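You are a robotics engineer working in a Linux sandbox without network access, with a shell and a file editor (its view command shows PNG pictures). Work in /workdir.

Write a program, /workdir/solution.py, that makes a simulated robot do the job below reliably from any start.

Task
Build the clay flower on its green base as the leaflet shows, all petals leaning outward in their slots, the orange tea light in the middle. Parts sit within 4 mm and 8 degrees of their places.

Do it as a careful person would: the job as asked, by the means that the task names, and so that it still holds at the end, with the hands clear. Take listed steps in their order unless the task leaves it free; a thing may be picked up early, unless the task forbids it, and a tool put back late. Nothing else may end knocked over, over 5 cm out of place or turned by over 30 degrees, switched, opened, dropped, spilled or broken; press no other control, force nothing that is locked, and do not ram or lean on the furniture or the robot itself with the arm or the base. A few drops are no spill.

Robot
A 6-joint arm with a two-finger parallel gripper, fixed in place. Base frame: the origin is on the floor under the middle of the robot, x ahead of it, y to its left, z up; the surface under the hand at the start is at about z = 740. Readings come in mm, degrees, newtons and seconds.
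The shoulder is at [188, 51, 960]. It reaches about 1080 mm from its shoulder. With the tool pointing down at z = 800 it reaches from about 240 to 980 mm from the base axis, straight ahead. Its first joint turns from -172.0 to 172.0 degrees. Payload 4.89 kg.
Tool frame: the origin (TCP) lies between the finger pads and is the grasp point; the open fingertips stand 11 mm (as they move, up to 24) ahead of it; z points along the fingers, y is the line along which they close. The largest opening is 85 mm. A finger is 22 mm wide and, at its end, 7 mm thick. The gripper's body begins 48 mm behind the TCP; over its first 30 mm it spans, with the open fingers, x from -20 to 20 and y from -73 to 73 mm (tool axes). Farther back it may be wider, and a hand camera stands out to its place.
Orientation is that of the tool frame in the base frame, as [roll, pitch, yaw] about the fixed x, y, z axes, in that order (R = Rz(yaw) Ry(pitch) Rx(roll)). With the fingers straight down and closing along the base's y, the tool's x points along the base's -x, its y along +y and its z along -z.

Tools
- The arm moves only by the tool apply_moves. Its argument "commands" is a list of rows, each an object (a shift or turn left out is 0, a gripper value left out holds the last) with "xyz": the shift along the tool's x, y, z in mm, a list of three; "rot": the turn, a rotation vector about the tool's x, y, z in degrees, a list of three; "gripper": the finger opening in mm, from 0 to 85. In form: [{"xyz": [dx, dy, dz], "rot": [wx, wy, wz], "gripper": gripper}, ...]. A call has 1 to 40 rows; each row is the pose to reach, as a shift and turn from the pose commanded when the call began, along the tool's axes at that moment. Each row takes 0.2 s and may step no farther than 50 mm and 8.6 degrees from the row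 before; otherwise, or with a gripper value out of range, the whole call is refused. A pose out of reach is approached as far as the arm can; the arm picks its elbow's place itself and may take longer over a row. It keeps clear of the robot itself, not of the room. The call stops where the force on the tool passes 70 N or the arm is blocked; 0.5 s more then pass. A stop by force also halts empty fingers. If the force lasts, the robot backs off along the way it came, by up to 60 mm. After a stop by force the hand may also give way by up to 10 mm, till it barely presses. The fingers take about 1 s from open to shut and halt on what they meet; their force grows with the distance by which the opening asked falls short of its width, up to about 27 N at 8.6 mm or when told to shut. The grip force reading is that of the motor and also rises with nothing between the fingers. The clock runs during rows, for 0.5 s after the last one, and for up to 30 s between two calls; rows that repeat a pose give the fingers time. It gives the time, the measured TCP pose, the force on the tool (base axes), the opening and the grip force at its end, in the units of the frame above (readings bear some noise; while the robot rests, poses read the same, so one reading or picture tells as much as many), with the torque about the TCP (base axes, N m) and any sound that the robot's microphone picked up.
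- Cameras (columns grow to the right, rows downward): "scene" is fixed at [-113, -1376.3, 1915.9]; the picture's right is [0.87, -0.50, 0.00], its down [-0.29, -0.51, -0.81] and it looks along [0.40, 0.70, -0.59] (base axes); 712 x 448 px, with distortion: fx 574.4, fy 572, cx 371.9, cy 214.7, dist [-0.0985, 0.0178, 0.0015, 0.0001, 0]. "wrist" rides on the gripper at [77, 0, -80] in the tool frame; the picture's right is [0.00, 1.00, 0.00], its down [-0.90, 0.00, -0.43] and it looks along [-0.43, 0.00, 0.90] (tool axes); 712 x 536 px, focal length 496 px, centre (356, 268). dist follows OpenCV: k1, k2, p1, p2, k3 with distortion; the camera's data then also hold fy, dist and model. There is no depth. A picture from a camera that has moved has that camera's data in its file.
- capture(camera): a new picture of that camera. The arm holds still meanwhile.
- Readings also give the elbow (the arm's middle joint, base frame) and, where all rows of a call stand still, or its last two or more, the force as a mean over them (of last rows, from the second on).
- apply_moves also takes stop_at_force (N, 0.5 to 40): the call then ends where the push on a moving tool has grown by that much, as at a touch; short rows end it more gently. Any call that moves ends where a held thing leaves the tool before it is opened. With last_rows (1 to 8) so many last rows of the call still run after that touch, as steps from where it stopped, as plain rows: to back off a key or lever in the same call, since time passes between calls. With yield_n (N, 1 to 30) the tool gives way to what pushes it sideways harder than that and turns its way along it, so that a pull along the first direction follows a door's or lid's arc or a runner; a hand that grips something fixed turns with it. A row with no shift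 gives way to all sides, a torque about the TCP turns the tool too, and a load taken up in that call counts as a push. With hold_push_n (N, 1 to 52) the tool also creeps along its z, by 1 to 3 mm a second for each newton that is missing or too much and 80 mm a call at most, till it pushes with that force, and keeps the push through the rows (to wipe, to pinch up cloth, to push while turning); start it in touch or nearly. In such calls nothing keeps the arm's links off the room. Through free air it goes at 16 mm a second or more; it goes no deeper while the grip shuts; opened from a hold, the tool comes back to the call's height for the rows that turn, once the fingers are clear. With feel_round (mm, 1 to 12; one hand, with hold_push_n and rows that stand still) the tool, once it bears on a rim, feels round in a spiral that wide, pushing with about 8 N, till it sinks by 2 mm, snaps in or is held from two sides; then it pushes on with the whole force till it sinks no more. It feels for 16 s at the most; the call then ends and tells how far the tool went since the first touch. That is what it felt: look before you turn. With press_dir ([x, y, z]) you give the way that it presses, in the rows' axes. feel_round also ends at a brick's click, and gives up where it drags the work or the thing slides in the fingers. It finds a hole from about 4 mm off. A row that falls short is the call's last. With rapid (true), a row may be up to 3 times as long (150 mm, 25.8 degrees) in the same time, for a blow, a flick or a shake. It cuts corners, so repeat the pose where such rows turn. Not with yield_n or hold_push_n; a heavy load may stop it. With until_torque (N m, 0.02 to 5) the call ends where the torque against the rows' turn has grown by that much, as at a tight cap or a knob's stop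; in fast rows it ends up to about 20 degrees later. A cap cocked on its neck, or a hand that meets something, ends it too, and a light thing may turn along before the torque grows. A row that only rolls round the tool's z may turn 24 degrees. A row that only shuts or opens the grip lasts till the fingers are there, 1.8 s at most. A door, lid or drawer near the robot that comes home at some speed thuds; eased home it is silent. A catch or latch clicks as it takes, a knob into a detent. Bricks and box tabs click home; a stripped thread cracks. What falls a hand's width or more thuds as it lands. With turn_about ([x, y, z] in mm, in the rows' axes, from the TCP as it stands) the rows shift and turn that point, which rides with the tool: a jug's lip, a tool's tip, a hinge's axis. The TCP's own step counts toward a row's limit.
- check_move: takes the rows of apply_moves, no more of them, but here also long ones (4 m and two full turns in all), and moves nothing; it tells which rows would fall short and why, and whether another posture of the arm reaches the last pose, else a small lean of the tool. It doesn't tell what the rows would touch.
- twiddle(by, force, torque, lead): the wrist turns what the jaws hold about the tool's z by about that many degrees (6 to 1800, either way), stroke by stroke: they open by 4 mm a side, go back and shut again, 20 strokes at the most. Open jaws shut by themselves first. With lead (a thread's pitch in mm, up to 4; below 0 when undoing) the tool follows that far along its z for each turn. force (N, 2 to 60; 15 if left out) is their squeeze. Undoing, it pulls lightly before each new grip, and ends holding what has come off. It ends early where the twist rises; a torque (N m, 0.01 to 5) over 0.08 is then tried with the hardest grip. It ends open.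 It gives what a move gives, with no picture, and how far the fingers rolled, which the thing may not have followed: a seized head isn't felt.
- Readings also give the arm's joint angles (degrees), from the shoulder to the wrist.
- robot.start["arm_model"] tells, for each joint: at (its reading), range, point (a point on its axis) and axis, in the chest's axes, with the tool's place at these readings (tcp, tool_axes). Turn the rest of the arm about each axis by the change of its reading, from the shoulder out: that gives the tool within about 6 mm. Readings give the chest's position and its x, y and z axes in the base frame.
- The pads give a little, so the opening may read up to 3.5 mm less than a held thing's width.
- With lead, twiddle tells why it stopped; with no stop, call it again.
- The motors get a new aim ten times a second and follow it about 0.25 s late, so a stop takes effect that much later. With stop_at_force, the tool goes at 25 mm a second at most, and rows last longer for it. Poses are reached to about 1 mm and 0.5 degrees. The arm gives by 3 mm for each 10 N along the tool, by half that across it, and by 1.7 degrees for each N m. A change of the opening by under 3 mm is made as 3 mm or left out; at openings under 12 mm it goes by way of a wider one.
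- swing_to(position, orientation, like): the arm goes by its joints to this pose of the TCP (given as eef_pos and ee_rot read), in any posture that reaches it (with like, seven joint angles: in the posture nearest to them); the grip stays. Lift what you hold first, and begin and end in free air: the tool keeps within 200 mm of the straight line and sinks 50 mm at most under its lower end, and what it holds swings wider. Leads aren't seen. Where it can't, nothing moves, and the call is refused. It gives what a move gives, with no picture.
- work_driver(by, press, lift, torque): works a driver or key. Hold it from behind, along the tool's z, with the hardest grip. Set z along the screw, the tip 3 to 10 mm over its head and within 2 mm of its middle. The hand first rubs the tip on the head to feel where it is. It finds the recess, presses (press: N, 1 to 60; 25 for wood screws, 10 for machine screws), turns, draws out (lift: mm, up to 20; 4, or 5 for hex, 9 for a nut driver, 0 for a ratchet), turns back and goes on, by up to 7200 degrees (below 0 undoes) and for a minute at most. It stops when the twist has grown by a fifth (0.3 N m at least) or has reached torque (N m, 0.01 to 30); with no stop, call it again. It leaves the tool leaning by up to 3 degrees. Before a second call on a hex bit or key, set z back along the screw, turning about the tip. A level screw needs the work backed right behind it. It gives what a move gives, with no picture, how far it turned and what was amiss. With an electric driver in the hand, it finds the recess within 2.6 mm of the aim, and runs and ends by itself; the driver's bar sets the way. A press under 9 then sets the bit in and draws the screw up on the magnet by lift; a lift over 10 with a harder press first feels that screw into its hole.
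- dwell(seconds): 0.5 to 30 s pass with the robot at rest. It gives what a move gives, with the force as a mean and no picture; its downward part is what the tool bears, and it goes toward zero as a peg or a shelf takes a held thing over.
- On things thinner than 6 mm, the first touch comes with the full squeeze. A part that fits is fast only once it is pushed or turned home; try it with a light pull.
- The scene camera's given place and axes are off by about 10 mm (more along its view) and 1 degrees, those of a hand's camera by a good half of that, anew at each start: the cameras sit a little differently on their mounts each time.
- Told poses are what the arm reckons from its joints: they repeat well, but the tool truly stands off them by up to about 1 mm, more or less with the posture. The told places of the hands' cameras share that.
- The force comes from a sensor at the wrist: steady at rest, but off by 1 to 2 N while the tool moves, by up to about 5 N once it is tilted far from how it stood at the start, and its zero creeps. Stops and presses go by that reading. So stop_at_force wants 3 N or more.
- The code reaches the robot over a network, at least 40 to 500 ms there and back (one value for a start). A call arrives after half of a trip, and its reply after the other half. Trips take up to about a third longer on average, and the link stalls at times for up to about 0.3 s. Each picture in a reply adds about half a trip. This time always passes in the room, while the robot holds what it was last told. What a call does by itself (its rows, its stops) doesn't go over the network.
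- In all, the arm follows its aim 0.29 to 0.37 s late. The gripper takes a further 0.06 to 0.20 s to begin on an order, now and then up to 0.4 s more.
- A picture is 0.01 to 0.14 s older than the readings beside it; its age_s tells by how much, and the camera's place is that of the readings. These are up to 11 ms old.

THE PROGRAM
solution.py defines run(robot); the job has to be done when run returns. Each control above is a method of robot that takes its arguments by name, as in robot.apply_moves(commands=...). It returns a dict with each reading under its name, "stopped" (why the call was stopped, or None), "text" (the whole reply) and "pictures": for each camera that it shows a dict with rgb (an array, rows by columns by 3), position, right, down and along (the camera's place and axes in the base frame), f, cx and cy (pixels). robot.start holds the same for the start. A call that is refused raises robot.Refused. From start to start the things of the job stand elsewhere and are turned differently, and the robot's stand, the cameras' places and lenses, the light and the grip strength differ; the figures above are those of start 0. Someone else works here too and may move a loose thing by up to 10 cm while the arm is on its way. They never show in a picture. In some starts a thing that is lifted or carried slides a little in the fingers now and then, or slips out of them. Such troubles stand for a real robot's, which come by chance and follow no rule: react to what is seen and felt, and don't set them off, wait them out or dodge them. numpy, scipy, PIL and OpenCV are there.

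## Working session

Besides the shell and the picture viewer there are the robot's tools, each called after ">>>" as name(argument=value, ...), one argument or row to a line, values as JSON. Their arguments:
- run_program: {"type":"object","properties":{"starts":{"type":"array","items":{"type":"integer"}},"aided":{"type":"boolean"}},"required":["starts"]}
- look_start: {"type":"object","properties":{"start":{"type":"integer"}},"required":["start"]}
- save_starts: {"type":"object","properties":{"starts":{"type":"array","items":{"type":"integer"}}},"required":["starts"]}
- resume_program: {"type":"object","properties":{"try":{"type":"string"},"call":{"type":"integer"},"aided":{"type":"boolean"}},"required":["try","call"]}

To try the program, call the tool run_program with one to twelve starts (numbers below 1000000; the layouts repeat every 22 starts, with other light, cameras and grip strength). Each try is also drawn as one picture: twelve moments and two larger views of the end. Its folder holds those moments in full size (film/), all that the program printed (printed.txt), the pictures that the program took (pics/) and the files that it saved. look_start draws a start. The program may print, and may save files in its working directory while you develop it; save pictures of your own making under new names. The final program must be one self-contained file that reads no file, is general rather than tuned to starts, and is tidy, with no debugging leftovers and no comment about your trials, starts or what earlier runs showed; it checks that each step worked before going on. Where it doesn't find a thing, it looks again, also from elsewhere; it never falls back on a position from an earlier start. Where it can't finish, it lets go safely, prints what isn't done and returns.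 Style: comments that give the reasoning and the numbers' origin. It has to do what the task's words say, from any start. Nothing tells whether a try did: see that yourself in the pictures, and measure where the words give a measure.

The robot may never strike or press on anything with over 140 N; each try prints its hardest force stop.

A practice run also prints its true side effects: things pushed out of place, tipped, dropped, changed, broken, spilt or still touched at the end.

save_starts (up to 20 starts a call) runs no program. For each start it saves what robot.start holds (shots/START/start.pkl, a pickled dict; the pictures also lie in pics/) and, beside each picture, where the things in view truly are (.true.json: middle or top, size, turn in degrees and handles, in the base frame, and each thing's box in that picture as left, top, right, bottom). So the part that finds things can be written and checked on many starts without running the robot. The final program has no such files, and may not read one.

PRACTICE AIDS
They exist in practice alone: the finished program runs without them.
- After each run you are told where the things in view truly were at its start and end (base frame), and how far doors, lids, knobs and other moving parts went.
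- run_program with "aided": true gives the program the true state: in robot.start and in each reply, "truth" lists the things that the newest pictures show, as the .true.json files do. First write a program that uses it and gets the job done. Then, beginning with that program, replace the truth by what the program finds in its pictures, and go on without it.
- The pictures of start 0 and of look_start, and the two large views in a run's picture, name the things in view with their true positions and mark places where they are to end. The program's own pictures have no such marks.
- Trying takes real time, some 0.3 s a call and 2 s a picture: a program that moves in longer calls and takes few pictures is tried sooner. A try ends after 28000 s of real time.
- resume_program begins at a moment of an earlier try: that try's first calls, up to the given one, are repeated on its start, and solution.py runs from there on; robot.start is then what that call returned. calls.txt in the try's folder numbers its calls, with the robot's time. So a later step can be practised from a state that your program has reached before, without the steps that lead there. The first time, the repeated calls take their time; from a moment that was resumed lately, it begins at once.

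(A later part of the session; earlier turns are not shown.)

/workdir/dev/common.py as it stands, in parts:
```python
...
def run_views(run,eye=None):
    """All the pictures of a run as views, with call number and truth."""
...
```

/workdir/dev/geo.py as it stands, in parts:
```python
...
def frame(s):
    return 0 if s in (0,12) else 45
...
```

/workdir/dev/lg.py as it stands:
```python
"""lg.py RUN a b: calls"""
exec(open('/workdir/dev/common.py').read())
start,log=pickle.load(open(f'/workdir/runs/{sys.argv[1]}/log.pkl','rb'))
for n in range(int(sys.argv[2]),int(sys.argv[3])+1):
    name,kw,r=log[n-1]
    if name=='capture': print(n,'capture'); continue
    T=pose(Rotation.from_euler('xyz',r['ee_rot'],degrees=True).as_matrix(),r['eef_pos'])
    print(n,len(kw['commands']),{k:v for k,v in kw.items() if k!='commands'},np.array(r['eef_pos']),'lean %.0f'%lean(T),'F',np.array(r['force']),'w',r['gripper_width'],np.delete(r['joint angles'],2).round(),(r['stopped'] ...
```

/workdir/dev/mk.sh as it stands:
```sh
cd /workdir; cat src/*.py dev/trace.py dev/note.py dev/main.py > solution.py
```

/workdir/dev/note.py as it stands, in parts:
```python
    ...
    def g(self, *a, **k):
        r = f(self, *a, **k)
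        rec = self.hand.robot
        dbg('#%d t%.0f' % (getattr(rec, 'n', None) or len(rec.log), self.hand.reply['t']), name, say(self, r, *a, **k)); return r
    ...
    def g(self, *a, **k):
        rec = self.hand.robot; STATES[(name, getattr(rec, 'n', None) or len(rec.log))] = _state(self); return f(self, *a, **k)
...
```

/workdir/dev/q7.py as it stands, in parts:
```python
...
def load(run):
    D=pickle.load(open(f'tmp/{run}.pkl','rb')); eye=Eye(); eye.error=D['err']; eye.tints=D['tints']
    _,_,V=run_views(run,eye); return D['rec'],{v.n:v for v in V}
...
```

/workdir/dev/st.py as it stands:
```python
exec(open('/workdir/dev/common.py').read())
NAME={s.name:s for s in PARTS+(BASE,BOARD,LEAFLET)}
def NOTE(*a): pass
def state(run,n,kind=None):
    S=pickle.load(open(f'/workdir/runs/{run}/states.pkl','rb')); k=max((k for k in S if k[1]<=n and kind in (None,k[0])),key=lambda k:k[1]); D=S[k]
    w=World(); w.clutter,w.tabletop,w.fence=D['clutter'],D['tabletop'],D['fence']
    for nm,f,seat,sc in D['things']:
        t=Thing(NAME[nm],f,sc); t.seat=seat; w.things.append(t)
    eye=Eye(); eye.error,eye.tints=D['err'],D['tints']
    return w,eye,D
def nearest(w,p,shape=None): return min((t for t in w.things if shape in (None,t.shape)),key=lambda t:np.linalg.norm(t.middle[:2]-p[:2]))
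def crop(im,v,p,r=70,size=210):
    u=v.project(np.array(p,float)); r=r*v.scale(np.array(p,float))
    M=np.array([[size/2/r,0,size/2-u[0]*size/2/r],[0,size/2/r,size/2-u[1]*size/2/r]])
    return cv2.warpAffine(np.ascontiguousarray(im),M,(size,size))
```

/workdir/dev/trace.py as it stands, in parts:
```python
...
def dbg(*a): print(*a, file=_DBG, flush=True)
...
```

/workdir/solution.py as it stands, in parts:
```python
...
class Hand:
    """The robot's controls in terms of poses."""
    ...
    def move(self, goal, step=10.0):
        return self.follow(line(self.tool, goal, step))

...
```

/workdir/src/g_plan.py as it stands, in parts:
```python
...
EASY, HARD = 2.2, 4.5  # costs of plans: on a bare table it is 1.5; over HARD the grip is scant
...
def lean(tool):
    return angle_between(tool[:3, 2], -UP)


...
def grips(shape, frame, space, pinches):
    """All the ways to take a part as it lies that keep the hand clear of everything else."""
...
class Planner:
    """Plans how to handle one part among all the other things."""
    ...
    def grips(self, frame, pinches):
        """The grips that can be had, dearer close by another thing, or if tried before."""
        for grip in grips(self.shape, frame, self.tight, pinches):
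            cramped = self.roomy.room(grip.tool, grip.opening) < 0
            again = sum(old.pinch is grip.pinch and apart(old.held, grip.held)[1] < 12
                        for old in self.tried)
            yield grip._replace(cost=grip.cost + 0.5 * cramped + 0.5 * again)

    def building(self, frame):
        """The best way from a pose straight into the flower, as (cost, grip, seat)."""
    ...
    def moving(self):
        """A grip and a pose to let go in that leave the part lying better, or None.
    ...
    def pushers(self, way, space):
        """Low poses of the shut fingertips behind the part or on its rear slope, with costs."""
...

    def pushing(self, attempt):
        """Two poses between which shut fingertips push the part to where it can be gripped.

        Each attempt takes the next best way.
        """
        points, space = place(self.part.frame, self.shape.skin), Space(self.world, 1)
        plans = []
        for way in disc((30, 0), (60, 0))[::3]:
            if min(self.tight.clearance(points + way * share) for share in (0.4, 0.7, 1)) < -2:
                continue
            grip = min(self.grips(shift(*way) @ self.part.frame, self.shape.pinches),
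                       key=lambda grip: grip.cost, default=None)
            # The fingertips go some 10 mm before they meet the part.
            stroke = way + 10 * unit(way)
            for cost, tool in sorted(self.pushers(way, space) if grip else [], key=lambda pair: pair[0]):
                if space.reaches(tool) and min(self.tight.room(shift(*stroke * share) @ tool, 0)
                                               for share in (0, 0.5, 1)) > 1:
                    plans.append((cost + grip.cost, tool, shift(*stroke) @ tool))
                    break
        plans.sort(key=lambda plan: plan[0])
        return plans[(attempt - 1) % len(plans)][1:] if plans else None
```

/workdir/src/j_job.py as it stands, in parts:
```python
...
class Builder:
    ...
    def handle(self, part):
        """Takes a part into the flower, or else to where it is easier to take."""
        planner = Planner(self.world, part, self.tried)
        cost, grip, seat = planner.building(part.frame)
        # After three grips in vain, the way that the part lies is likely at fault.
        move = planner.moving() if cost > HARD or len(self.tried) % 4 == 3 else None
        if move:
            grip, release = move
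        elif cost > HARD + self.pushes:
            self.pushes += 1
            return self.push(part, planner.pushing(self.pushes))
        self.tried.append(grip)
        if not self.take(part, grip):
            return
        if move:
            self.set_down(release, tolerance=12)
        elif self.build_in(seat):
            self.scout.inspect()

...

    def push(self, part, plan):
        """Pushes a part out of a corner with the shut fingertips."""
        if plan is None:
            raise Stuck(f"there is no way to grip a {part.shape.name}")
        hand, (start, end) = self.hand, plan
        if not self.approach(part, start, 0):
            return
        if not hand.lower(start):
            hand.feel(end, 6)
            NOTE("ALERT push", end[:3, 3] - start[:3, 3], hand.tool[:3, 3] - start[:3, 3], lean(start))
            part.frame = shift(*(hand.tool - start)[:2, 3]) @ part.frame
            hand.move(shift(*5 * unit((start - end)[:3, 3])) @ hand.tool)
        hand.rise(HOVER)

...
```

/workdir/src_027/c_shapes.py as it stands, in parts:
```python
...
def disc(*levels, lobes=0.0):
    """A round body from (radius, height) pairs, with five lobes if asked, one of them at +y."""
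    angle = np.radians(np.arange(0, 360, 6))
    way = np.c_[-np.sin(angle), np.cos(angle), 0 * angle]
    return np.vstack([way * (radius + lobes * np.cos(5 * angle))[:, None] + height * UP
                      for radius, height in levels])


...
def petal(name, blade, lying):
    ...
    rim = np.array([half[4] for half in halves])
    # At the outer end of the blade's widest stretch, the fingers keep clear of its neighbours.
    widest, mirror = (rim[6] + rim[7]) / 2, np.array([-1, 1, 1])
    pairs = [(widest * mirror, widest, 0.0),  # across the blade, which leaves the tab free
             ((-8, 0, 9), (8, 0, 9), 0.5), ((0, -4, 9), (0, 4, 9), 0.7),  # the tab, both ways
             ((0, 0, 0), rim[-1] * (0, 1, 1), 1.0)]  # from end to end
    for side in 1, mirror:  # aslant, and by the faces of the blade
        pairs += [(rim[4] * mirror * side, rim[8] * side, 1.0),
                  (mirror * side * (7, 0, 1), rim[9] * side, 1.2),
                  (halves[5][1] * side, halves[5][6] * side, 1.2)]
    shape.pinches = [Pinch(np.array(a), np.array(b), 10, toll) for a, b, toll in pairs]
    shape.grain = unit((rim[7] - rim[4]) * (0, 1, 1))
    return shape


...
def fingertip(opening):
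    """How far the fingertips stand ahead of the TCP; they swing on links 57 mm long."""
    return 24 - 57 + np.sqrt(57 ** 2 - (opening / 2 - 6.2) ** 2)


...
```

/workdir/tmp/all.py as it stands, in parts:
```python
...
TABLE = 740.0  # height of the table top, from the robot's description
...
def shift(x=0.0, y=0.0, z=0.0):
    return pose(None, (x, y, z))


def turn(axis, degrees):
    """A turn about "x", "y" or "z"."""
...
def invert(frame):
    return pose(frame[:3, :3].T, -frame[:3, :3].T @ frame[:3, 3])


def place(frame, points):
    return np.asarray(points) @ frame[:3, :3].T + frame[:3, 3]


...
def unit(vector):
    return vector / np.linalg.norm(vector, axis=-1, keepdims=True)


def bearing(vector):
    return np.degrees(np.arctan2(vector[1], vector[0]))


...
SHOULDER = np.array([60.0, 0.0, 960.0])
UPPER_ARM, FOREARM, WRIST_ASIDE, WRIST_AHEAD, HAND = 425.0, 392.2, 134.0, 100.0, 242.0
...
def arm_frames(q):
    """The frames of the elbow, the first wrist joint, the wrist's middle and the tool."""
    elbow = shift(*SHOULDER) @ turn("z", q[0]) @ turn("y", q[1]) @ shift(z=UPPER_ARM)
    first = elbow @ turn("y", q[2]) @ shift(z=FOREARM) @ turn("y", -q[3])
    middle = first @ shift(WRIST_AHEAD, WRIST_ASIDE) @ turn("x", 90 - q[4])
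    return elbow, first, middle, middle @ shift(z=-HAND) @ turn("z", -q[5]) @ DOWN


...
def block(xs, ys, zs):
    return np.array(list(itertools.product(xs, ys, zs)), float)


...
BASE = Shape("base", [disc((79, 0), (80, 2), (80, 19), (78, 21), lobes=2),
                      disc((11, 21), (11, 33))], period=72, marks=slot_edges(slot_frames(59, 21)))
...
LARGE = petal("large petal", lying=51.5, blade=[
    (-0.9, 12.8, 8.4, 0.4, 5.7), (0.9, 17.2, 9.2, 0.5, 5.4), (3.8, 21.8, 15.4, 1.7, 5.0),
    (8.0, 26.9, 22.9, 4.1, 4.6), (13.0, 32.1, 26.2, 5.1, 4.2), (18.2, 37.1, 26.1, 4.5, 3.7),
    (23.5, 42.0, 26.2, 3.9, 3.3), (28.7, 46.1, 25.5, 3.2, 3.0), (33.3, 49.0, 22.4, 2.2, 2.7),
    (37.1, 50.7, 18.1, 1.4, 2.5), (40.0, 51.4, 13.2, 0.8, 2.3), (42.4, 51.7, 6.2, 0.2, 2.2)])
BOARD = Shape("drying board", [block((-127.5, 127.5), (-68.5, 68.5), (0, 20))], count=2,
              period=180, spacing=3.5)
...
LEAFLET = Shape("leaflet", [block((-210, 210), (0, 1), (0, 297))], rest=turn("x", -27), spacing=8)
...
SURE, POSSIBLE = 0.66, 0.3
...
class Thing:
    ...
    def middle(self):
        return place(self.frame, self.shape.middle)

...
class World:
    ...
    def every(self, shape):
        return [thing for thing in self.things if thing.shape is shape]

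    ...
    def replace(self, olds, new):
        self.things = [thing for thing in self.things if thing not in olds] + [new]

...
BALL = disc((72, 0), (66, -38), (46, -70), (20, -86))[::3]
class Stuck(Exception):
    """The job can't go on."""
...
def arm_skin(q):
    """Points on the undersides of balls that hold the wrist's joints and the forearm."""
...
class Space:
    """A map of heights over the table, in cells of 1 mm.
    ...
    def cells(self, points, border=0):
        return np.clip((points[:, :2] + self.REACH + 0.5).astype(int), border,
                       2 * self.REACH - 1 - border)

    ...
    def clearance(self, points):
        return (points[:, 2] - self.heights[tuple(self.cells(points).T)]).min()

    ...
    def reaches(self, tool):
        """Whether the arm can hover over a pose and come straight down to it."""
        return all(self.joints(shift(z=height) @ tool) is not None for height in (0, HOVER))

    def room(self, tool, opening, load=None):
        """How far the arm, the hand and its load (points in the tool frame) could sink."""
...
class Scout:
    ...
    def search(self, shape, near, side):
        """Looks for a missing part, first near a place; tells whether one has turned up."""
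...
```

```bash
cd /workdir; cat > dev/tolls.py <<'E'
import glob,re,sys,collections
C=collections.defaultdict(list)
for run in sorted(r for a in sys.argv[1:] for r in glob.glob(f'/workdir/runs/{a}*')):
    try: L=open(run+'/dbg.txt').read().split('\n')
    except: continue
    for i,l in enumerate(L):
        m=re.search(r'take (\w+) toll (\S+) cost (\S+) lean (\d+) cam (\S+) width (\S+)/(\S+)',l)
        if m:
            if 'before' in L[i-1] and float(L[i-1].split()[-1])<0.4: continue
            ok=m[1]=='True' and not any('dropped' in x for x in L[i+1:i+3])
            C[(m[2],m[6])].append((float(m[3]),ok))
for k in sorted(C):
    v=C[k]; print(k,len(v),'failed',[c for c,ok in v if not ok],'ok',sorted(c for c,ok in v if ok)[-12:])
E
python3 dev/tolls.py 01[89] 02[0-7] 030
```

```text
('0.0', '35.4') 51 failed [] ok [0.24, 0.24, 0.24, 0.24, 0.24, 0.24, 0.24, 0.24, 0.24, 0.24, 0.25, 0.3]
('0.0', '36.1') 296 failed [] ok [1.87, 1.89, 1.9, 1.9, 1.93, 2.24, 2.25, 2.3, 3.14, 3.79, 3.82, 3.91]
('0.0', '38.0') 54 failed [0.31, 0.31] ok [0.31, 0.31, 0.32, 0.33, 0.33, 0.33, 0.33, 0.33, 0.33, 1.02, 1.18, 1.21]
('0.0', '47.0') 50 failed [] ok [0.25, 0.25, 0.25, 0.25, 0.25, 0.29, 0.31, 0.32, 0.41, 0.41, 0.7, 0.71]
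('0.0', '51.7') 295 failed [0.67, 3.45, 1.56, 0.62] ok [2.3, 2.3, 2.32, 2.63, 2.77, 2.89, 3.06, 3.07, 3.31, 3.45, 4.8, 7.21]
('0.5', '16.0') 29 failed [] ok [2.14, 2.14, 2.14, 2.14, 2.38, 2.38, 2.63, 2.68, 2.83, 2.85, 2.85, 2.91]
('1.0', '41.5') 20 failed [] ok [2.2, 2.2, 2.2, 2.51, 2.51, 2.78, 2.91, 3.18, 3.63, 4.1, 4.66, 11.76]
('1.0', '55.8') 30 failed [2.75, 4.31] ok [2.04, 2.09, 2.1, 2.13, 2.33, 2.45, 2.49, 2.51, 2.53, 2.61, 2.8, 7.57]
('1.0', '63.3') 4 failed [] ok [2.57, 2.73, 7.11, 7.91]
('1.0', '65.0') 1 failed [] ok [3.06]
('1.0', '67.0') 4 failed [] ok [2.12, 2.14, 3.76, 4.17]
('1.2', '63.4') 4 failed [7.85, 6.68] ok [6.68, 6.8]
('1.2', '67.6') 5 failed [7.59, 3.57] ok [6.0, 7.22, 7.39]
('2.5', '63.4') 1 failed [] ok [7.98]
('2.5', '67.6') 1 failed [] ok [8.24]
```

```bash
cd /workdir; python3 - <<'E'
p='src/j_job.py'; s=open(p).read()
old=s[s.index("        if move:\n            grip, release = move"):s.index("        self.tried.append(grip)")]
new='''        if move:
            grip, release = move
            cost = grip.cost
        stroke = planner.pushing(self.pushes, cost) if cost > HARD + self.pushes else None
        if stroke:
            self.pushes += 1
            self.push(part, *stroke)
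            return
        if grip is None:
            raise Stuck(f"there is no way to grip a {part.shape.name}")
'''
s=s.replace(old,new)
s=s.replace('''    def push(self, part, plan):
        """Pushes a part out of a corner with the shut fingertips."""
        if plan is None:
            raise Stuck(f"there is no way to grip a {part.shape.name}")
        hand, (start, end) = self.hand, plan
''','''    def push(self, part, start, end):
        """Pushes a part out of a corner with the shut fingertips."""
        hand = self.hand
''')
open(p,'w').write(s)
p='src/g_plan.py'; s=open(p).read()
i=s.index("    def pushing(self, attempt):")
s=s[:i]+'''    def pushing(self, attempt, cost):
        """Two poses between which the part is pushed to where a grip costs less, or None.

        Each attempt takes the next best way.
        """
        points, space = place(self.part.frame, self.shape.skin), Space(self.world, 1)
        plans = []
        for way in disc((30, 0), (60, 0))[::3]:
            if min(self.tight.clearance(points + way * share) for share in (0.4, 0.7, 1)) < -2:
                continue
            grips_there = self.grips(shift(*way) @ self.part.frame, self.shape.pinches)
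            cost_there = min((grip.cost for grip in grips_there), default=np.inf)
            if cost_there >= cost - 1:
                continue
            stroke = way + 10 * unit(way)  # the fingertips go some 10 mm before they meet the part
            for toll, tool in sorted(self.pushers(way, space), key=lambda pair: pair[0]):
                if space.reaches(tool) and min(self.tight.room(shift(*stroke * share) @ tool, 0)
                                               for share in (0, 0.5, 1)) > 1:
                    plans.append((cost_there + toll, tool, shift(*stroke) @ tool))
                    break
        plans.sort(key=lambda plan: plan[0])
        return plans[attempt % len(plans)][1:] if plans else None
'''
open(p,'w').write(s)
p='src/c_shapes.py'; s=open(p).read()
s=s.replace("(mirror * side * (7, 0, 1), rim[9] * side, 1.2)","(mirror * side * (7, 0, 1), rim[9] * side, 3.0)")
open(p,'w').write(s)
E
cat > dev/t7.py <<'E'
exec(open('/workdir/dev/st.py').read())
import glob,re,time
for run in sorted(r for a in ('025','026','027','030') for r in glob.glob(f'/workdir/runs/{a}*')):
    L=open(run+'/dbg.txt').read().split('\n'); run=run.split('/')[-1]
    for l in L:
        if ' choose ' in l: n=int(l.split()[0][1:]); p=np.array([float(x) for x in re.findall(r'-?\d+\.\d*',l.split('[')[1])[:3]])
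        m=re.search(r'take (\w+) toll (\S+) cost (\S+)',l)
        if m and (float(m[3])>4 or m[2]=='1.2'):
            w,eye,D=state(run,n,'handle'); part=nearest(w,p); P=Planner(w,part); t=time.time()
            c=P.building(part.frame)[0]; mv=P.moving() if c>HARD else None; c2=mv[0].cost if mv else c
            r=P.pushing(0,c2) if c2>HARD else None
            print(run,n,part.shape.name,p,m[2],m[3],'now %.1f %.1f'%(c,c2),None if r is None else ((place(r[0],(0,0,fingertip(0)))-part.middle*(1,1,0)).round(),(r[1]-r[0])[:2,3].round(),round(lean(r[0]))),'%.0fs'%(time.time()-t))
E
python3 dev/t7.py
```

```text
025_start9 474 large petal [439. 838. 743.] 1.2 7.22 now inf 9.0 (array([-20.,  46., 743.]), array([ 24., -32.]), 10) 9s
026_start10 432 large petal [796. 768. 743.] 1.0 7.57 now inf inf None 3s
026_start19 297 small petal [ 699. -413.  744.] 1.0 4.10 now inf 4.1 None 3s
026_start19 447 large petal [1071. -151.  743.] 1.2 7.59 now inf 9.4 (array([-39., -34., 747.]), array([57., 41.]), 30) 3s
027_start49 673 large petal [239. 619. 754.] 0.0 7.21 now inf 7.2 None 1s
027_start51 292 small petal [604. 419. 744.] 1.2 6.68 now inf 8.5 (array([-26.,  35., 742.]), array([ 41., -57.]), 0) 13s
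027_start51 465 small petal [673. 573. 751.] 1.0 7.11 now inf 7.1 (array([-56.,  11., 743.]), array([40.,  0.]), 10) 6s
027_start53 303 small petal [797. 649. 744.] 1.0 11.76 now inf inf (array([ -7.,  35., 758.]), array([ 12., -38.]), 40) 3s
027_start53 463 large petal [ 16. 938. 755.] 1.2 3.57 now inf 2.2 None 1s
027_start53 601 large petal [438. 838. 744.] 1.2 6.00 now inf 7.8 (array([-20.,  46., 743.]), array([ 41., -57.]), 10) 5s
030_start73 269 small petal [603. 421. 744.] 1.2 6.68 now inf 8.5 (array([ 35., -27., 742.]), array([-57.,  41.]), 0) 8s
030_start73 388 small petal [673. 574. 751.] 1.0 7.91 now inf 7.9 (array([-56.,  11., 743.]), array([40.,  0.]), 10) 5s
030_start73 558 large petal [422. 782. 755.] 1.0 4.31 now 5.5 4.3 None 1s
030_start75 452 large petal [438. 838. 743.] 1.2 7.39 now inf 9.2 (array([-20.,  46., 743.]), array([ 41., -57.]), 10) 5s
030_start86 241 small petal [ 906. -117.  744.] 1.2 6.80 now inf 8.6 (array([ 24.,  22., 749.]), array([-57., -41.]), 30) 9s
```

```bash
cd /workdir; cat > dev/t1.py <<'E'
exec(open('/workdir/dev/st.py').read())
import time
run,n,p='026_start10',432,(796,768)
w,eye,D=state(run,n,'handle')
part=nearest(w,np.array(p),LARGE)
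L=w.every(LEAFLET)[0]; G=shift(*L.frame[:3,3])@turn('z',bearing(L.frame[:3,0]))
print(part.middle,place(invert(G),part.middle),G[:3,:3].T@part.frame[:3,2], (w.fence@np.r_[part.middle[:2],1]).max(),np.linalg.norm((part.middle-SHOULDER)[:2]))
print([(t.shape.name,t.middle.round(),round(t.score,2)) for t in w.things if np.linalg.norm(t.middle-part.middle)<200])
S=Space(w,2); c=S.cells(np.array([p+(0,)],float))[0]
H=S.heights[c[0]-300:c[0]+300,c[1]-300:c[1]+300]-TABLE
im=cv2.applyColorMap(np.clip(H*1.6,0,255).astype(np.uint8),cv2.COLORMAP_JET)[::-1,::-1].copy()
_,log,V=run_views(run,eye); v=[v for v in V if v.n<=n][-1]
cv2.imwrite('/workdir/tmp/a.png',np.hstack([im[32:-32],v.rgb[:,:,::-1]]))
for name in ('none','unsure','leaflet','clutter','fence','ball'):
    w2=copy.copy(w)
    if name=='unsure': w2.things=[t for t in w.things if t.score>SURE]
    if name=='leaflet': w2.things=[t for t in w.things if t.shape is not LEAFLET]
    if name=='clutter': w2.clutter=[]
    if name=='fence': w2.fence=np.zeros((0,3))
    if name=='ball': BALL=BALL*0.75
    P=Planner(w2,part); print(name,[(round(float(g.cost),1),g.pinch.toll,round(lean(g.tool))) for g in sorted(P.grips(part.frame,LARGE.pinches),key=lambda g:g.cost)][:8],P.moving() is not None,P.pushing(0,np.inf) is not None)
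E
python3 dev/t1.py
```

```text
[795.79 768.36 743.49] [-371.84  -37.27    3.03] [-0.78 -0.05  0.62] -165.92519656006527 1063.8481859345081
[('drying board', array([669., 704., 750.]), np.float64(0.68)), ('large petal', array([796., 768., 743.]), np.float64(0.77))]
none [] False False
unsure [] False False
leaflet [] False False
clutter [] False False
fence [] False False
ball [(7.6, 1.0, 55)] True False
```

View /workdir/tmp/a.png

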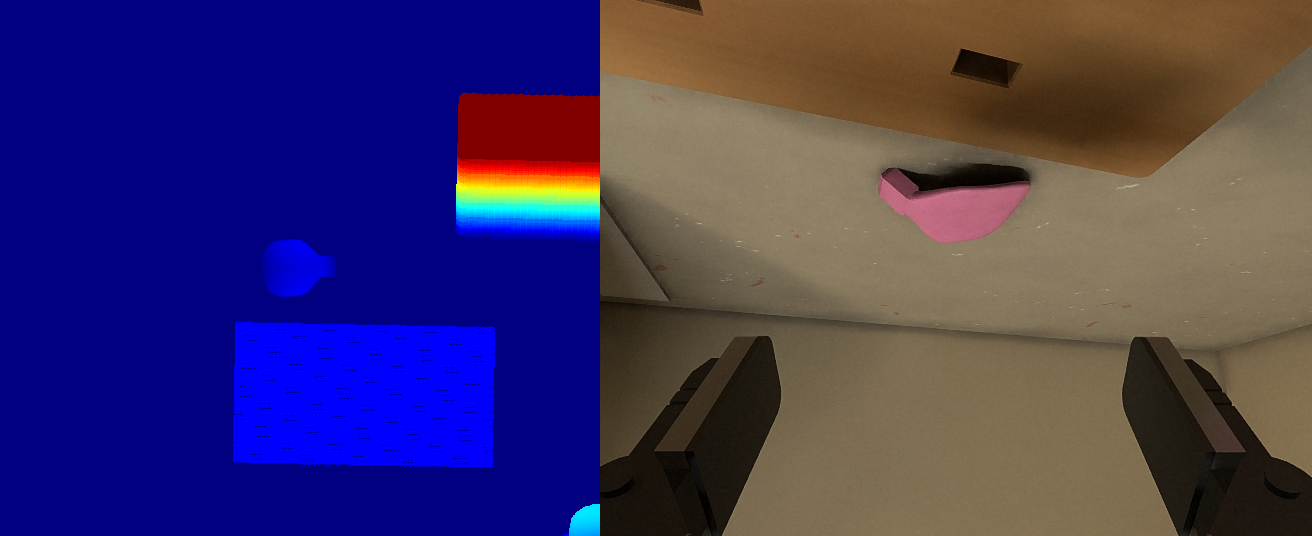

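```bash
cd /workdir; cat > dev/t8.py <<'E'
exec(open('/workdir/dev/st.py').read())
import glob
rows=[]
for run in sorted(r for a in ('01[89]','02[0-7]','030') for r in glob.glob(f'/workdir/runs/{a}*')):
    try: start,log=pickle.load(open(run+'/log.pkl','rb'))
    except Exception: continue
    run=run.split('/')[-1]
    for n,(name,kw,r) in enumerate(log,1):
        if name!='apply_moves': continue
        q=np.delete(r['joint angles'],2); e,f,m,t=arm_frames(q)
        le=[l for l in r['text'].split('\n') if 'leant' in l]
        if f[2,3]-740<100 or le:
            try:
                w,_,_=state(run,n); w.things=[t for t in w.things if t.score>SURE and t.shape in (BOARD,BASE)]; w.clutter=[]; cl=Space(w,1).clearance(arm_skin(q))
            except Exception as ex: cl=np.nan
            rows.append((f[2,3]-740,run,n,cl,q.round(),le))
last=None
for h,run,n,cl,q,le in sorted(rows,key=lambda r:(r[1],r[2])):
    if cl<8 or le: print('%s %d h %.0f clear %.0f'%(run,n,h,cl),q,le)
E
python3 dev/t8.py | cut -c1-220
```

```text
021_start13 275 h 85 clear -1 [  6.  54. 138. 244.  69. 163.] []
021_start13 276 h 85 clear -1 [  6.  54. 138. 244.  69. 163.] []
023_start20 303 h 89 clear -17 [-31.  64.  79. 174.  36. 129.] []
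023_start20 304 h 91 clear -15 [-31.  64.  79. 174.  36. 129.] []
023_start20 305 h 91 clear -15 [-31.  64.  79. 174.  36. 129.] []
025_start9 420 h 66 clear -20 [  84.   70.   69.  198.  109. -168.] ['the forearm leant on something, up to 45 N']
025_start9 421 h 66 clear -20 [  84.   70.   69.  198.  109. -168.] ['the forearm leant on something, up to 45 N']
025_start9 422 h 66 clear -20 [  84.   70.   69.  198.  109. -168.] ['the forearm leant on something, up to 49 N']
025_start9 423 h 111 clear 25 [  84.   66.   71.  195.  109. -168.] ['the forearm leant on something, up to 49 N']
026_start10 273 h 78 clear -8 [  0.  55. 136. 232.  41. 138.] []
026_start10 274 h 78 clear -8 [  0.  55. 136. 232.  41. 138.] []
026_start10 437 h 86 clear -20 [ 35.  93.  14. 160.  72. 156.] []
026_start10 438 h 86 clear -20 [ 35.  93.  14. 160.  71. 156.] []
026_start14 240 h 93 clear -13 [ 23.  74.  56. 173.  53. 148.] []
026_start14 241 h 93 clear -13 [ 23.  74.  56. 173.  53. 148.] []
026_start19 274 h 81 clear -5 [ -49.   54.  134.  242.  100. -174.] []
026_start19 275 h 81 clear -5 [ -49.   54.  134.  242.  100. -174.] []
026_start30 292 h 82 clear -8 [  30.   67.   74.  194.  108. -167.] []
026_start30 293 h 82 clear -8 [  30.   67.   74.  194.  108. -167.] []
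026_start39 197 h 83 clear -3 [  49.   54.  115.  222.  109. -166.] []
026_start39 198 h 83 clear -3 [  49.   54.  115.  222.  109. -166.] []
027_start49 194 h 93 clear 7 [  39.   52.  132.  227.  128. -147.] []
027_start49 195 h 94 clear 8 [  39.   51.  132.  227.  127. -147.] []
027_start49 684 h 90 clear 4 [ 70.  53. 117. 229.  99.   5.] []
027_start49 685 h 90 clear 4 [ 70.  53. 117. 229.  99.   5.] []
027_start51 269 h 69 clear -17 [  9.  56. 132. 235.  48. 148.] []
027_start51 270 h 69 clear -17 [  9.  56. 132. 235.  47. 148.] []
027_start51 475 h 67 clear -19 [ 11.  56. 125. 230.  49. 152.] ['the forearm leant on something, up to 62 N']
027_start51 476 h 67 clear -19 [ 11.  56. 125. 230.  49. 152.] ['the forearm leant on something, up to 83 N']
027_start51 477 h 83 clear -3 [  8.  53. 129. 230.  46. 150.] ['the forearm leant on something, up to 36 N']
027_start53 309 h 98 clear -8 [ 25.  76.  50. 170.  52. 139.] []
027_start53 310 h 98 clear -8 [ 25.  76.  50. 170.  52. 139.] []
027_start53 329 h 92 clear 6 [ 17.  52. 126. 209.  36. 127.] []
027_start53 330 h 90 clear 4 [ 17.  52. 126. 210.  36. 128.] []
027_start53 439 h 80 clear -6 [  88.   61.   90.  198.  138. -146.] ['the forearm leant on something, up to 77 N']
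027_start53 466 h 66 clear -20 [  92.   74.   59.  189.  120. -148.] ['the forearm leant on something, up to 17 N']
027_start53 467 h 65 clear -21 [  92.   75.   58.  189.  120. -148.] ['the forearm leant on something, up to 20 N']
027_start53 468 h 114 clear 28 [  92.   70.   61.  186.  120. -148.] ['the forearm leant on something, up to 14 N']
027_start55 274 h 81 clear -5 [-10.  54. 120. 228.  82. 174.] []
027_start55 275 h 80 clear -6 [-11.  54. 120. 228.  81. 174.] []
```

```bash
cd /workdir; cat > dev/t8.py <<'E'
exec(open('/workdir/dev/st.py').read())
for run,n in (('026_start10',437),('023_start20',303),('026_start14',240),('027_start53',309)):
    start,log=pickle.load(open(f'/workdir/runs/{run}/log.pkl','rb')); r=log[n-1][2]
    q=np.delete(r['joint angles'],2); elbow,first,middle,t=arm_frames(q)
    w,_,_=state(run,n); w.things=[t for t in w.things if t.score>SURE and t.shape in (BOARD,BASE)]
    P=np.vstack([place(t.frame,t.shape.skin) for t in w.things])
    centres = np.vstack([place(first, block((0, 70, 140), (WRIST_ASIDE,), (0,))), place(first, block((0,), (-60,0, 70), (0,))), middle[:3, 3], np.linspace(first[:3, 3], elbow[:3, 3], 6)[1:4]])
    print(run,np.array([np.linalg.norm(P-c,axis=1).min() for c in centres]).round(),(centres[:,2]-740).round())
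E
python3 dev/t8.py; git -C /workdir status 2>/dev/null | head -1; grep -n "^BALL" src_026/f_space.py src_019/*.py
```

```text
026_start10 [ 66. 122. 178. 151. 131.  87. 146. 155. 146. 158.] [ 86. 142. 198.  86.  86.  86. 166. 108. 131. 153.]
023_start20 [ 69. 105. 145. 163. 112.  72. 121. 168. 238. 310.] [ 89. 125. 161.  89.  89.  89. 140. 152. 215. 278.]
026_start14 [ 73. 121. 170. 108.  85.  75. 142. 158. 232. 307.] [ 93. 141. 190.  93.  93.  93. 162. 142. 192. 241.]
027_start53 [ 78. 127. 175. 149. 103.  78. 147. 152. 219. 292.] [ 98. 147. 195.  98.  98.  98. 167. 144. 189. 235.]
src_026/f_space.py:31:BALL = disc((68, 0), (59, -34), (34, -59))[::3]
src_019/f_space.py:28:BALL = disc((68, 0), (59, -34), (34, -59))[::3]
```

```bash
cd /workdir; python3 dev/lg.py 026_start10 433 438; sh dev/mk.sh; cat >> solution.py <<'E'

def _run(robot):
    hand = Hand(robot); q = np.array([35, 93, 14, 160, 72, 156.])
    def at(h):
        p = q.copy(); p[3] = 175
        for _ in range(5): p[1] += (arm_frames(p)[1][2, 3] - 740 - h) / 14
        return arm_frames(p)[3]
    for h in (130, 90, 86, 82, 78, 75, 72, 70):
        ok = hand.move(at(h), 3)
        print(h, ok, (arm_frames(hand.joints)[1][2, 3] - 740).round(1), place(arm_frames(hand.joints)[1], (0, 134, 0)).round(), [l for l in hand.reply['text'].split('\n') if 'lean' in l or 'touch' in l or 'reach' in l])
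E
```

```text
433 2 {} [711.9 744.2 859. ] lean 42 F [0.6 1.6 0.6] w 85.3 [ 46.  70.  39. 147. 109.  23.] 
434 22 {} [790.2 774.2 860. ] lean 56 F [0.5 2.2 0.1] w 76.5 [ 35.  82.  23. 158.  71. 156.] 
435 2 {} [790.8 774.8 819.9] lean 56 F [0.5 2.3 0.4] w 76.5 [ 35.  86.  20. 160.  72. 156.] 
436 capture
437 18 {'stop_at_force': 5} [790.2 775.1 769.3] lean 56 F [0.9 1.7 0.7] w 76.5 [ 35.  93.  14. 160.  72. 156.] 
438 4 {} [790.3 775.  769.4] lean 56 F [1.4 1.8 1.1] w 55.8 [ 35.  93.  14. 160.  71. 156.] 
```

>>> resume_program(
  try="026_start10",
  call=436,
)

```text
start 10: the program ran to its end; ended at 1007 s after 8 calls; force stops 0; side effects: bloom board large is still touched; picture: runs/032_start10/film.png
truly, at the start (base frame, mm): clay flower base middle [452.0, 476.0, 756.0], turned -168.0 degrees; clay petal ring middle [484.0, 659.0, 755.0], turned -118.0 degrees; clay candle seat middle [635.0, -4.0, 751.0], turned 62.0 degrees; orange tea light middle [881.0, 126.0, 747.0], turned 48.0 degrees; large clay petal middle [641.0, 836.0, 753.0], turned 128.0 degrees; large clay petal middle [718.0, 368.0, 743.0], turned -162.0 degrees; large clay petal middle [599.0, 579.0, 753.0], turned -16.0 degrees; large clay petal middle [491.0, 759.0, 743.0], turned -172.0 degrees; large clay petal middle [795.0, 767.0, 743.0], turned 3.0 degrees; small clay petal middle [619.0, 386.0, 744.0], turned 97.0 degrees; small clay petal middle [584.0, 452.0, 744.0], turned -1.0 degrees; small clay petal middle [763.0, 252.0, 744.0], turned 40.0 degrees; small clay petal middle [797.0, -15.0, 744.0], turned -37.0 degrees; small clay petal middle [513.0, 177.0, 744.0], turned -48.0 degrees
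truly, at the end (base frame, mm): clay flower base middle [452.0, 476.0, 756.0], turned -168.0 degrees; clay petal ring middle [452.0, 477.0, 776.0], turned -96.0 degrees; orange tea light middle [453.0, 476.0, 805.0], turned 25.0 degrees; large clay petal middle [485.0, 551.0, 772.0], turned -24.0 degrees; large clay petal middle [532.0, 469.0, 772.0], turned -96.0 degrees; large clay petal middle [795.0, 767.0, 743.0], turned 3.0 degrees; small clay petal middle [490.0, 500.0, 791.0], turned -60.0 degrees; small clay petal middle [485.0, 447.0, 791.0], turned -132.0 degrees; small clay petal middle [442.0, 521.0, 791.0], turned 12.0 degrees; large petal drying board middle [669.0, 705.0, 750.0], turned -91.0 degrees; flower leaflet middle [917.0, 393.0, 873.0], turned -91.0 degrees
130 True 131.5 [645. 571. 871.] []
90 True 89.0 [638. 570. 829.] []
86 True 85.8 [639. 569. 826.] []
82 True 82.4 [639. 567. 822.] []
78 True 80.7 [639. 567. 821.] ['the forearm leant on something, up to 22 N']
75 True 80.4 [639. 569. 820.] ['the forearm leant on something, up to 46 N']
72 False 81.8 [639. 569. 822.] ['the forearm leant on something, up to 70 N']
70 True 79.6 [639. 569. 820.] ['the forearm leant on something, up to 55 N']
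```

```bash
cd /workdir; cat > dev/t1.py <<'E'
exec(open('/workdir/dev/st.py').read())
run,n,p='026_start10',432,(796,768)
w,eye,D=state(run,n,'handle')
part=nearest(w,np.array(p),LARGE)
P=Planner(w,part); points=place(part.frame,part.shape.skin); space=Space(w,1)
for way in disc((30, 0), (60, 0))[::3]:
    free=min(P.tight.clearance(points + way * share) for share in (0.4, 0.7, 1))
    if free<-2: continue
    c=min((g.cost for g in P.grips(shift(*way)@part.frame,part.shape.pinches)),default=np.inf)
    T=[t for _,t in P.pushers(way,space)]; R=[t for t in T if space.reaches(t)]
    print(way[:2].round(),'%.1f'%c,len(T),len(R),max([min(P.tight.room(shift(*(way+10*unit(way))*s)@t,0) for s in (0,.5,1)) for t in R],default=None))
E
python3 dev/t1.py
```

```text
[ 0. 30.] inf 209 16 -5.251343117045963
[-9. 29.] inf 221 13 -5.251160011577213
[-18.  24.] inf 268 10 -15.188316453216771
[-24.  18.] inf 258 4 -17.15461182159811
[-24. -18.] inf 296 0 None
[-18. -24.] 9.3 364 0 None
[ -9. -29.] 6.7 399 0 None
[ -0. -30.] 2.6 418 0 None
[  9. -29.] 2.7 411 2 -16.323817806434022
[ 18. -24.] 3.1 390 8 -14.240932064246522
[ 24. -18.] inf 297 10 -14.146510677527772
[29. -9.] inf 149 9 -13.632872937471234
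[30. -0.] inf 125 10 -15.31483860098922
[29.  9.] inf 141 18 -2.195974592326934
[24. 18.] inf 226 31 -0.5462847612147925
[18. 24.] inf 266 30 -5.250854835795963
[ 9. 29.] inf 230 28 -5.250366554545963
[ 0. 60.] inf 209 16 -inf
[-19.  57.] inf 221 13 -28.013087825965272
[-19. -57.] 9.1 399 0 None
[ -0. -60.] 2.4 418 0 None
[ 19. -57.] 2.5 411 2 -16.323817806434022
[ 35. -49.] 2.7 390 8 -14.240932064246522
[ 49. -35.] inf 297 10 -14.146510677527772
[ 57. -19.] inf 149 9 -13.634459851533734
[60. -0.] inf 125 10 -inf
[57. 19.] inf 141 18 -inf
[49. 35.] inf 226 31 -inf
[35. 49.] inf 266 30 -inf
[19. 57.] inf 230 28 -inf
```

```bash
cd /workdir; ls; ls src dev; wc -l src/*; cat dev/mk.sh; cat src/a_head.py src/b_arm.py
```

```text
dbg.txt
dev
pics
runs
shots
solution.py
src
src_018
src_019
src_026
src_027
src_v1
start0
tmp
dev:
calib_tex.py
col.py
common.py
e1.py
e2.py
e3.py
e4.py
e5.py
e6.py
e7.py
fitpetal.py
geo.py
inject.py
lg.py
lib0.py
main.py
mk.sh
mkresume.py
moved.py
note.py
orth.py
p0.py
p1.py
p2.py
pics.py
q1.py
q10.py
q11.py
q2.py
q3.py
q4.py
q5.py
q6.py
q7.py
q8.py
q9.py
r1.py
r2.py
r3.py
r4.py
r5.py
r6.py
rep.py
rounds.py
rp.py
slips.py
st.py
stops.py
t1.py
t2.py
t3.py
t4.py
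t5.py
t6.py
t7.py
t8.py
t9.py
tolls.py
tr.py
trace.py
u1.py
u10.py
u11.py
u2.py
u3.py
u4.py
u5.py
u6.py
u7.py
u8.py
u9.py
v1.py
v2.py
v3.py
v4.py
v5.py
v6.py
v7.py

src:
a_head.py
b_arm.py
c_shapes.py
d_sight.py
e_world.py
f_space.py
g_plan.py
h_hand.py
i_scout.py
j_job.py
   97 src/a_head.py
   74 src/b_arm.py
  173 src/c_shapes.py
  425 src/d_sight.py
  303 src/e_world.py
  139 src/f_space.py
  199 src/g_plan.py
  127 src/h_hand.py
  160 src/i_scout.py
  249 src/j_job.py
 1946 total
cd /workdir; cat src/*.py dev/trace.py dev/note.py dev/main.py > solution.py
"""Builds the clay flower in the leaflet's order: ring, candle seat, tea light, small petals,
large petals.

Things are found by fitting their outlines to the wrist camera's pictures. Lengths are in mm,
angles in degrees, and a pose is a 4 x 4 matrix in the robot's base frame.
"""
import collections
import contextlib
import copy
import functools
import itertools

import cv2
import numpy as np
from scipy.ndimage import map_coordinates
from scipy.spatial import ConvexHull
from scipy.spatial.transform import Rotation

TABLE = 740.0  # height of the table top, from the robot's description
UP = np.array([0.0, 0.0, 1.0])


# ---------------------------------------------------------------- poses

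def pose(rotation=None, position=(0, 0, 0)):
    result = np.eye(4)
    if rotation is not None:
        result[:3, :3] = rotation
    result[:3, 3] = position
    return result


def shift(x=0.0, y=0.0, z=0.0):
    return pose(None, (x, y, z))


def turn(axis, degrees):
    """A turn about "x", "y" or "z"."""
    c, s = np.cos(np.radians(degrees)), np.sin(np.radians(degrees))
    i, j = {"x": (1, 2), "y": (2, 0), "z": (0, 1)}[axis]
    result = np.eye(4)
    result[i, i], result[i, j], result[j, i], result[j, j] = c, -s, s, c
    return result


def invert(frame):
    return pose(frame[:3, :3].T, -frame[:3, :3].T @ frame[:3, 3])


def place(frame, points):
    return np.asarray(points) @ frame[:3, :3].T + frame[:3, 3]


def grounded(points):
    """The places on the table under some points."""
    return points * (1, 1, 0) + TABLE * UP


def to_step(frame):
    """A pose as six numbers: its shift and its rotation vector."""
    return np.r_[frame[:3, 3], np.degrees(cv2.Rodrigues(frame[:3, :3])[0].ravel())]


def from_step(step):
    return pose(cv2.Rodrigues(np.radians(step[3:]))[0], step[:3])


def apart(a, b):
    """The distance and the angle between two poses."""
    step = to_step(invert(a) @ b)
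    return np.linalg.norm(step[:3]), np.linalg.norm(step[3:])


def between(a, b, share):
    return a @ from_step(to_step(invert(a) @ b) * share)


def unit(vector):
    return vector / np.linalg.norm(vector, axis=-1, keepdims=True)


def bearing(vector):
    return np.degrees(np.arctan2(vector[1], vector[0]))


def heading(degrees):
    return turn("z", degrees)[:3, 0]


def wrap(angle, period=360.0):
    return (angle + period / 2) % period - period / 2


def angle_between(a, b):
    return np.degrees(np.arccos(np.clip(unit(a) @ unit(b), -1, 1)))


# ---------------------------------------------------------------- the arm

# Link sizes and joint ranges as in robot.start["arm_model"]; its third joint is fixed, and is
# left out here.
SHOULDER = np.array([60.0, 0.0, 960.0])
UPPER_ARM, FOREARM, WRIST_ASIDE, WRIST_AHEAD, HAND = 425.0, 392.2, 134.0, 100.0, 242.0
# The elbow keeps off both ends of its range, since stretched it is slow to follow and folded it
# brings the wrist against the robot's own body. The fifth joint keeps off its singular ends.
# The first two keep the upper arm off the robot's mast, as found with check_move.
JOINT_LOW = np.array([-92.0, -14.0, 8.0, -60.0, 20.0, -174.3])
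JOINT_HIGH = np.array([115.0, 105.0, 152.0, 265.0, 160.0, 174.3])
DOWN = turn("y", 180)  # fingers down, the camera on the side of -x
CAMERA = shift(77, 0, -80) @ turn("y", -25.5) @ turn("z", 90)  # in the tool frame
WIDE = 85  # the largest opening


def arm_frames(q):
    """The frames of the elbow, the first wrist joint, the wrist's middle and the tool."""
    elbow = shift(*SHOULDER) @ turn("z", q[0]) @ turn("y", q[1]) @ shift(z=UPPER_ARM)
    first = elbow @ turn("y", q[2]) @ shift(z=FOREARM) @ turn("y", -q[3])
    middle = first @ shift(WRIST_AHEAD, WRIST_ASIDE) @ turn("x", 90 - q[4])
    return elbow, first, middle, middle @ shift(z=-HAND) @ turn("z", -q[5]) @ DOWN


def joints_for(tool, slack=0.0):
    """The joint angles for a tool pose in the posture that the arm starts in, or None."""
    wrist = tool[:3, 3] - HAND * tool[:3, 2] - SHOULDER
    radius = np.hypot(wrist[0], wrist[1])
    if radius < 2 * WRIST_ASIDE:
        return None
    swing = bearing(wrist) - np.degrees(np.arcsin(WRIST_ASIDE / radius))
    rest = turn("z", -swing) @ tool @ DOWN
    pitch = np.arctan2(rest[0, 2], rest[2, 2])
    ahead = np.sqrt(radius ** 2 - WRIST_ASIDE ** 2) - WRIST_AHEAD * np.cos(pitch)
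    above = wrist[2] + WRIST_AHEAD * np.sin(pitch)
    cosine = (ahead ** 2 + above ** 2 - UPPER_ARM ** 2 - FOREARM ** 2) / (2 * UPPER_ARM * FOREARM)
    if abs(cosine) > 1:
        return None
    bend = np.arccos(cosine)
    lean = np.arctan2(ahead, above) - np.arctan2(FOREARM * np.sin(bend),
                                                 UPPER_ARM + FOREARM * cosine)
    q = np.r_[swing, np.degrees([lean, bend, lean + bend - pitch,
                                 np.arccos(np.clip(-rest[1, 2], -1, 1)),
                                 -np.arctan2(rest[1, 0], rest[1, 1])])]
    margins = np.r_[q - JOINT_LOW, JOINT_HIGH - q, q[1] - (q[0] - 110) / 3]
    return q if margins.min() >= -slack else None


def tool_pose(position, azimuth, tilt=0.0):
    """Fingers down, then swung by tilt toward the azimuth, with the camera behind them."""
    return shift(*position) @ turn("z", azimuth) @ turn("y", -tilt) @ DOWN


def view_pose(target, distance, azimuth, slant):
    """The tool pose from which the camera sees a target, slanted from upright toward azimuth.

    The target is put 7 degrees off the picture's middle, away from the fingers.
    """
    camera = tool_pose(target, azimuth, slant) @ turn("z", 90) @ shift(z=-distance)
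    return camera @ turn("x", -7) @ invert(CAMERA)


def outward(position):
    """The azimuth from the arm's first joint to a place."""
    return bearing(np.asarray(position)[:2] - SHOULDER[:2])


def line(a, b, step=45.0, swivel=8.0):
    """Rows from pose a to pose b; a row may step 50 mm and 8.6 degrees at most."""
    distance, angle = apart(a, b)
    count = max(1, int(np.ceil(max(distance / step, angle / swivel))))
    return [between(a, b, k / count) for k in range(1, count + 1)]
```

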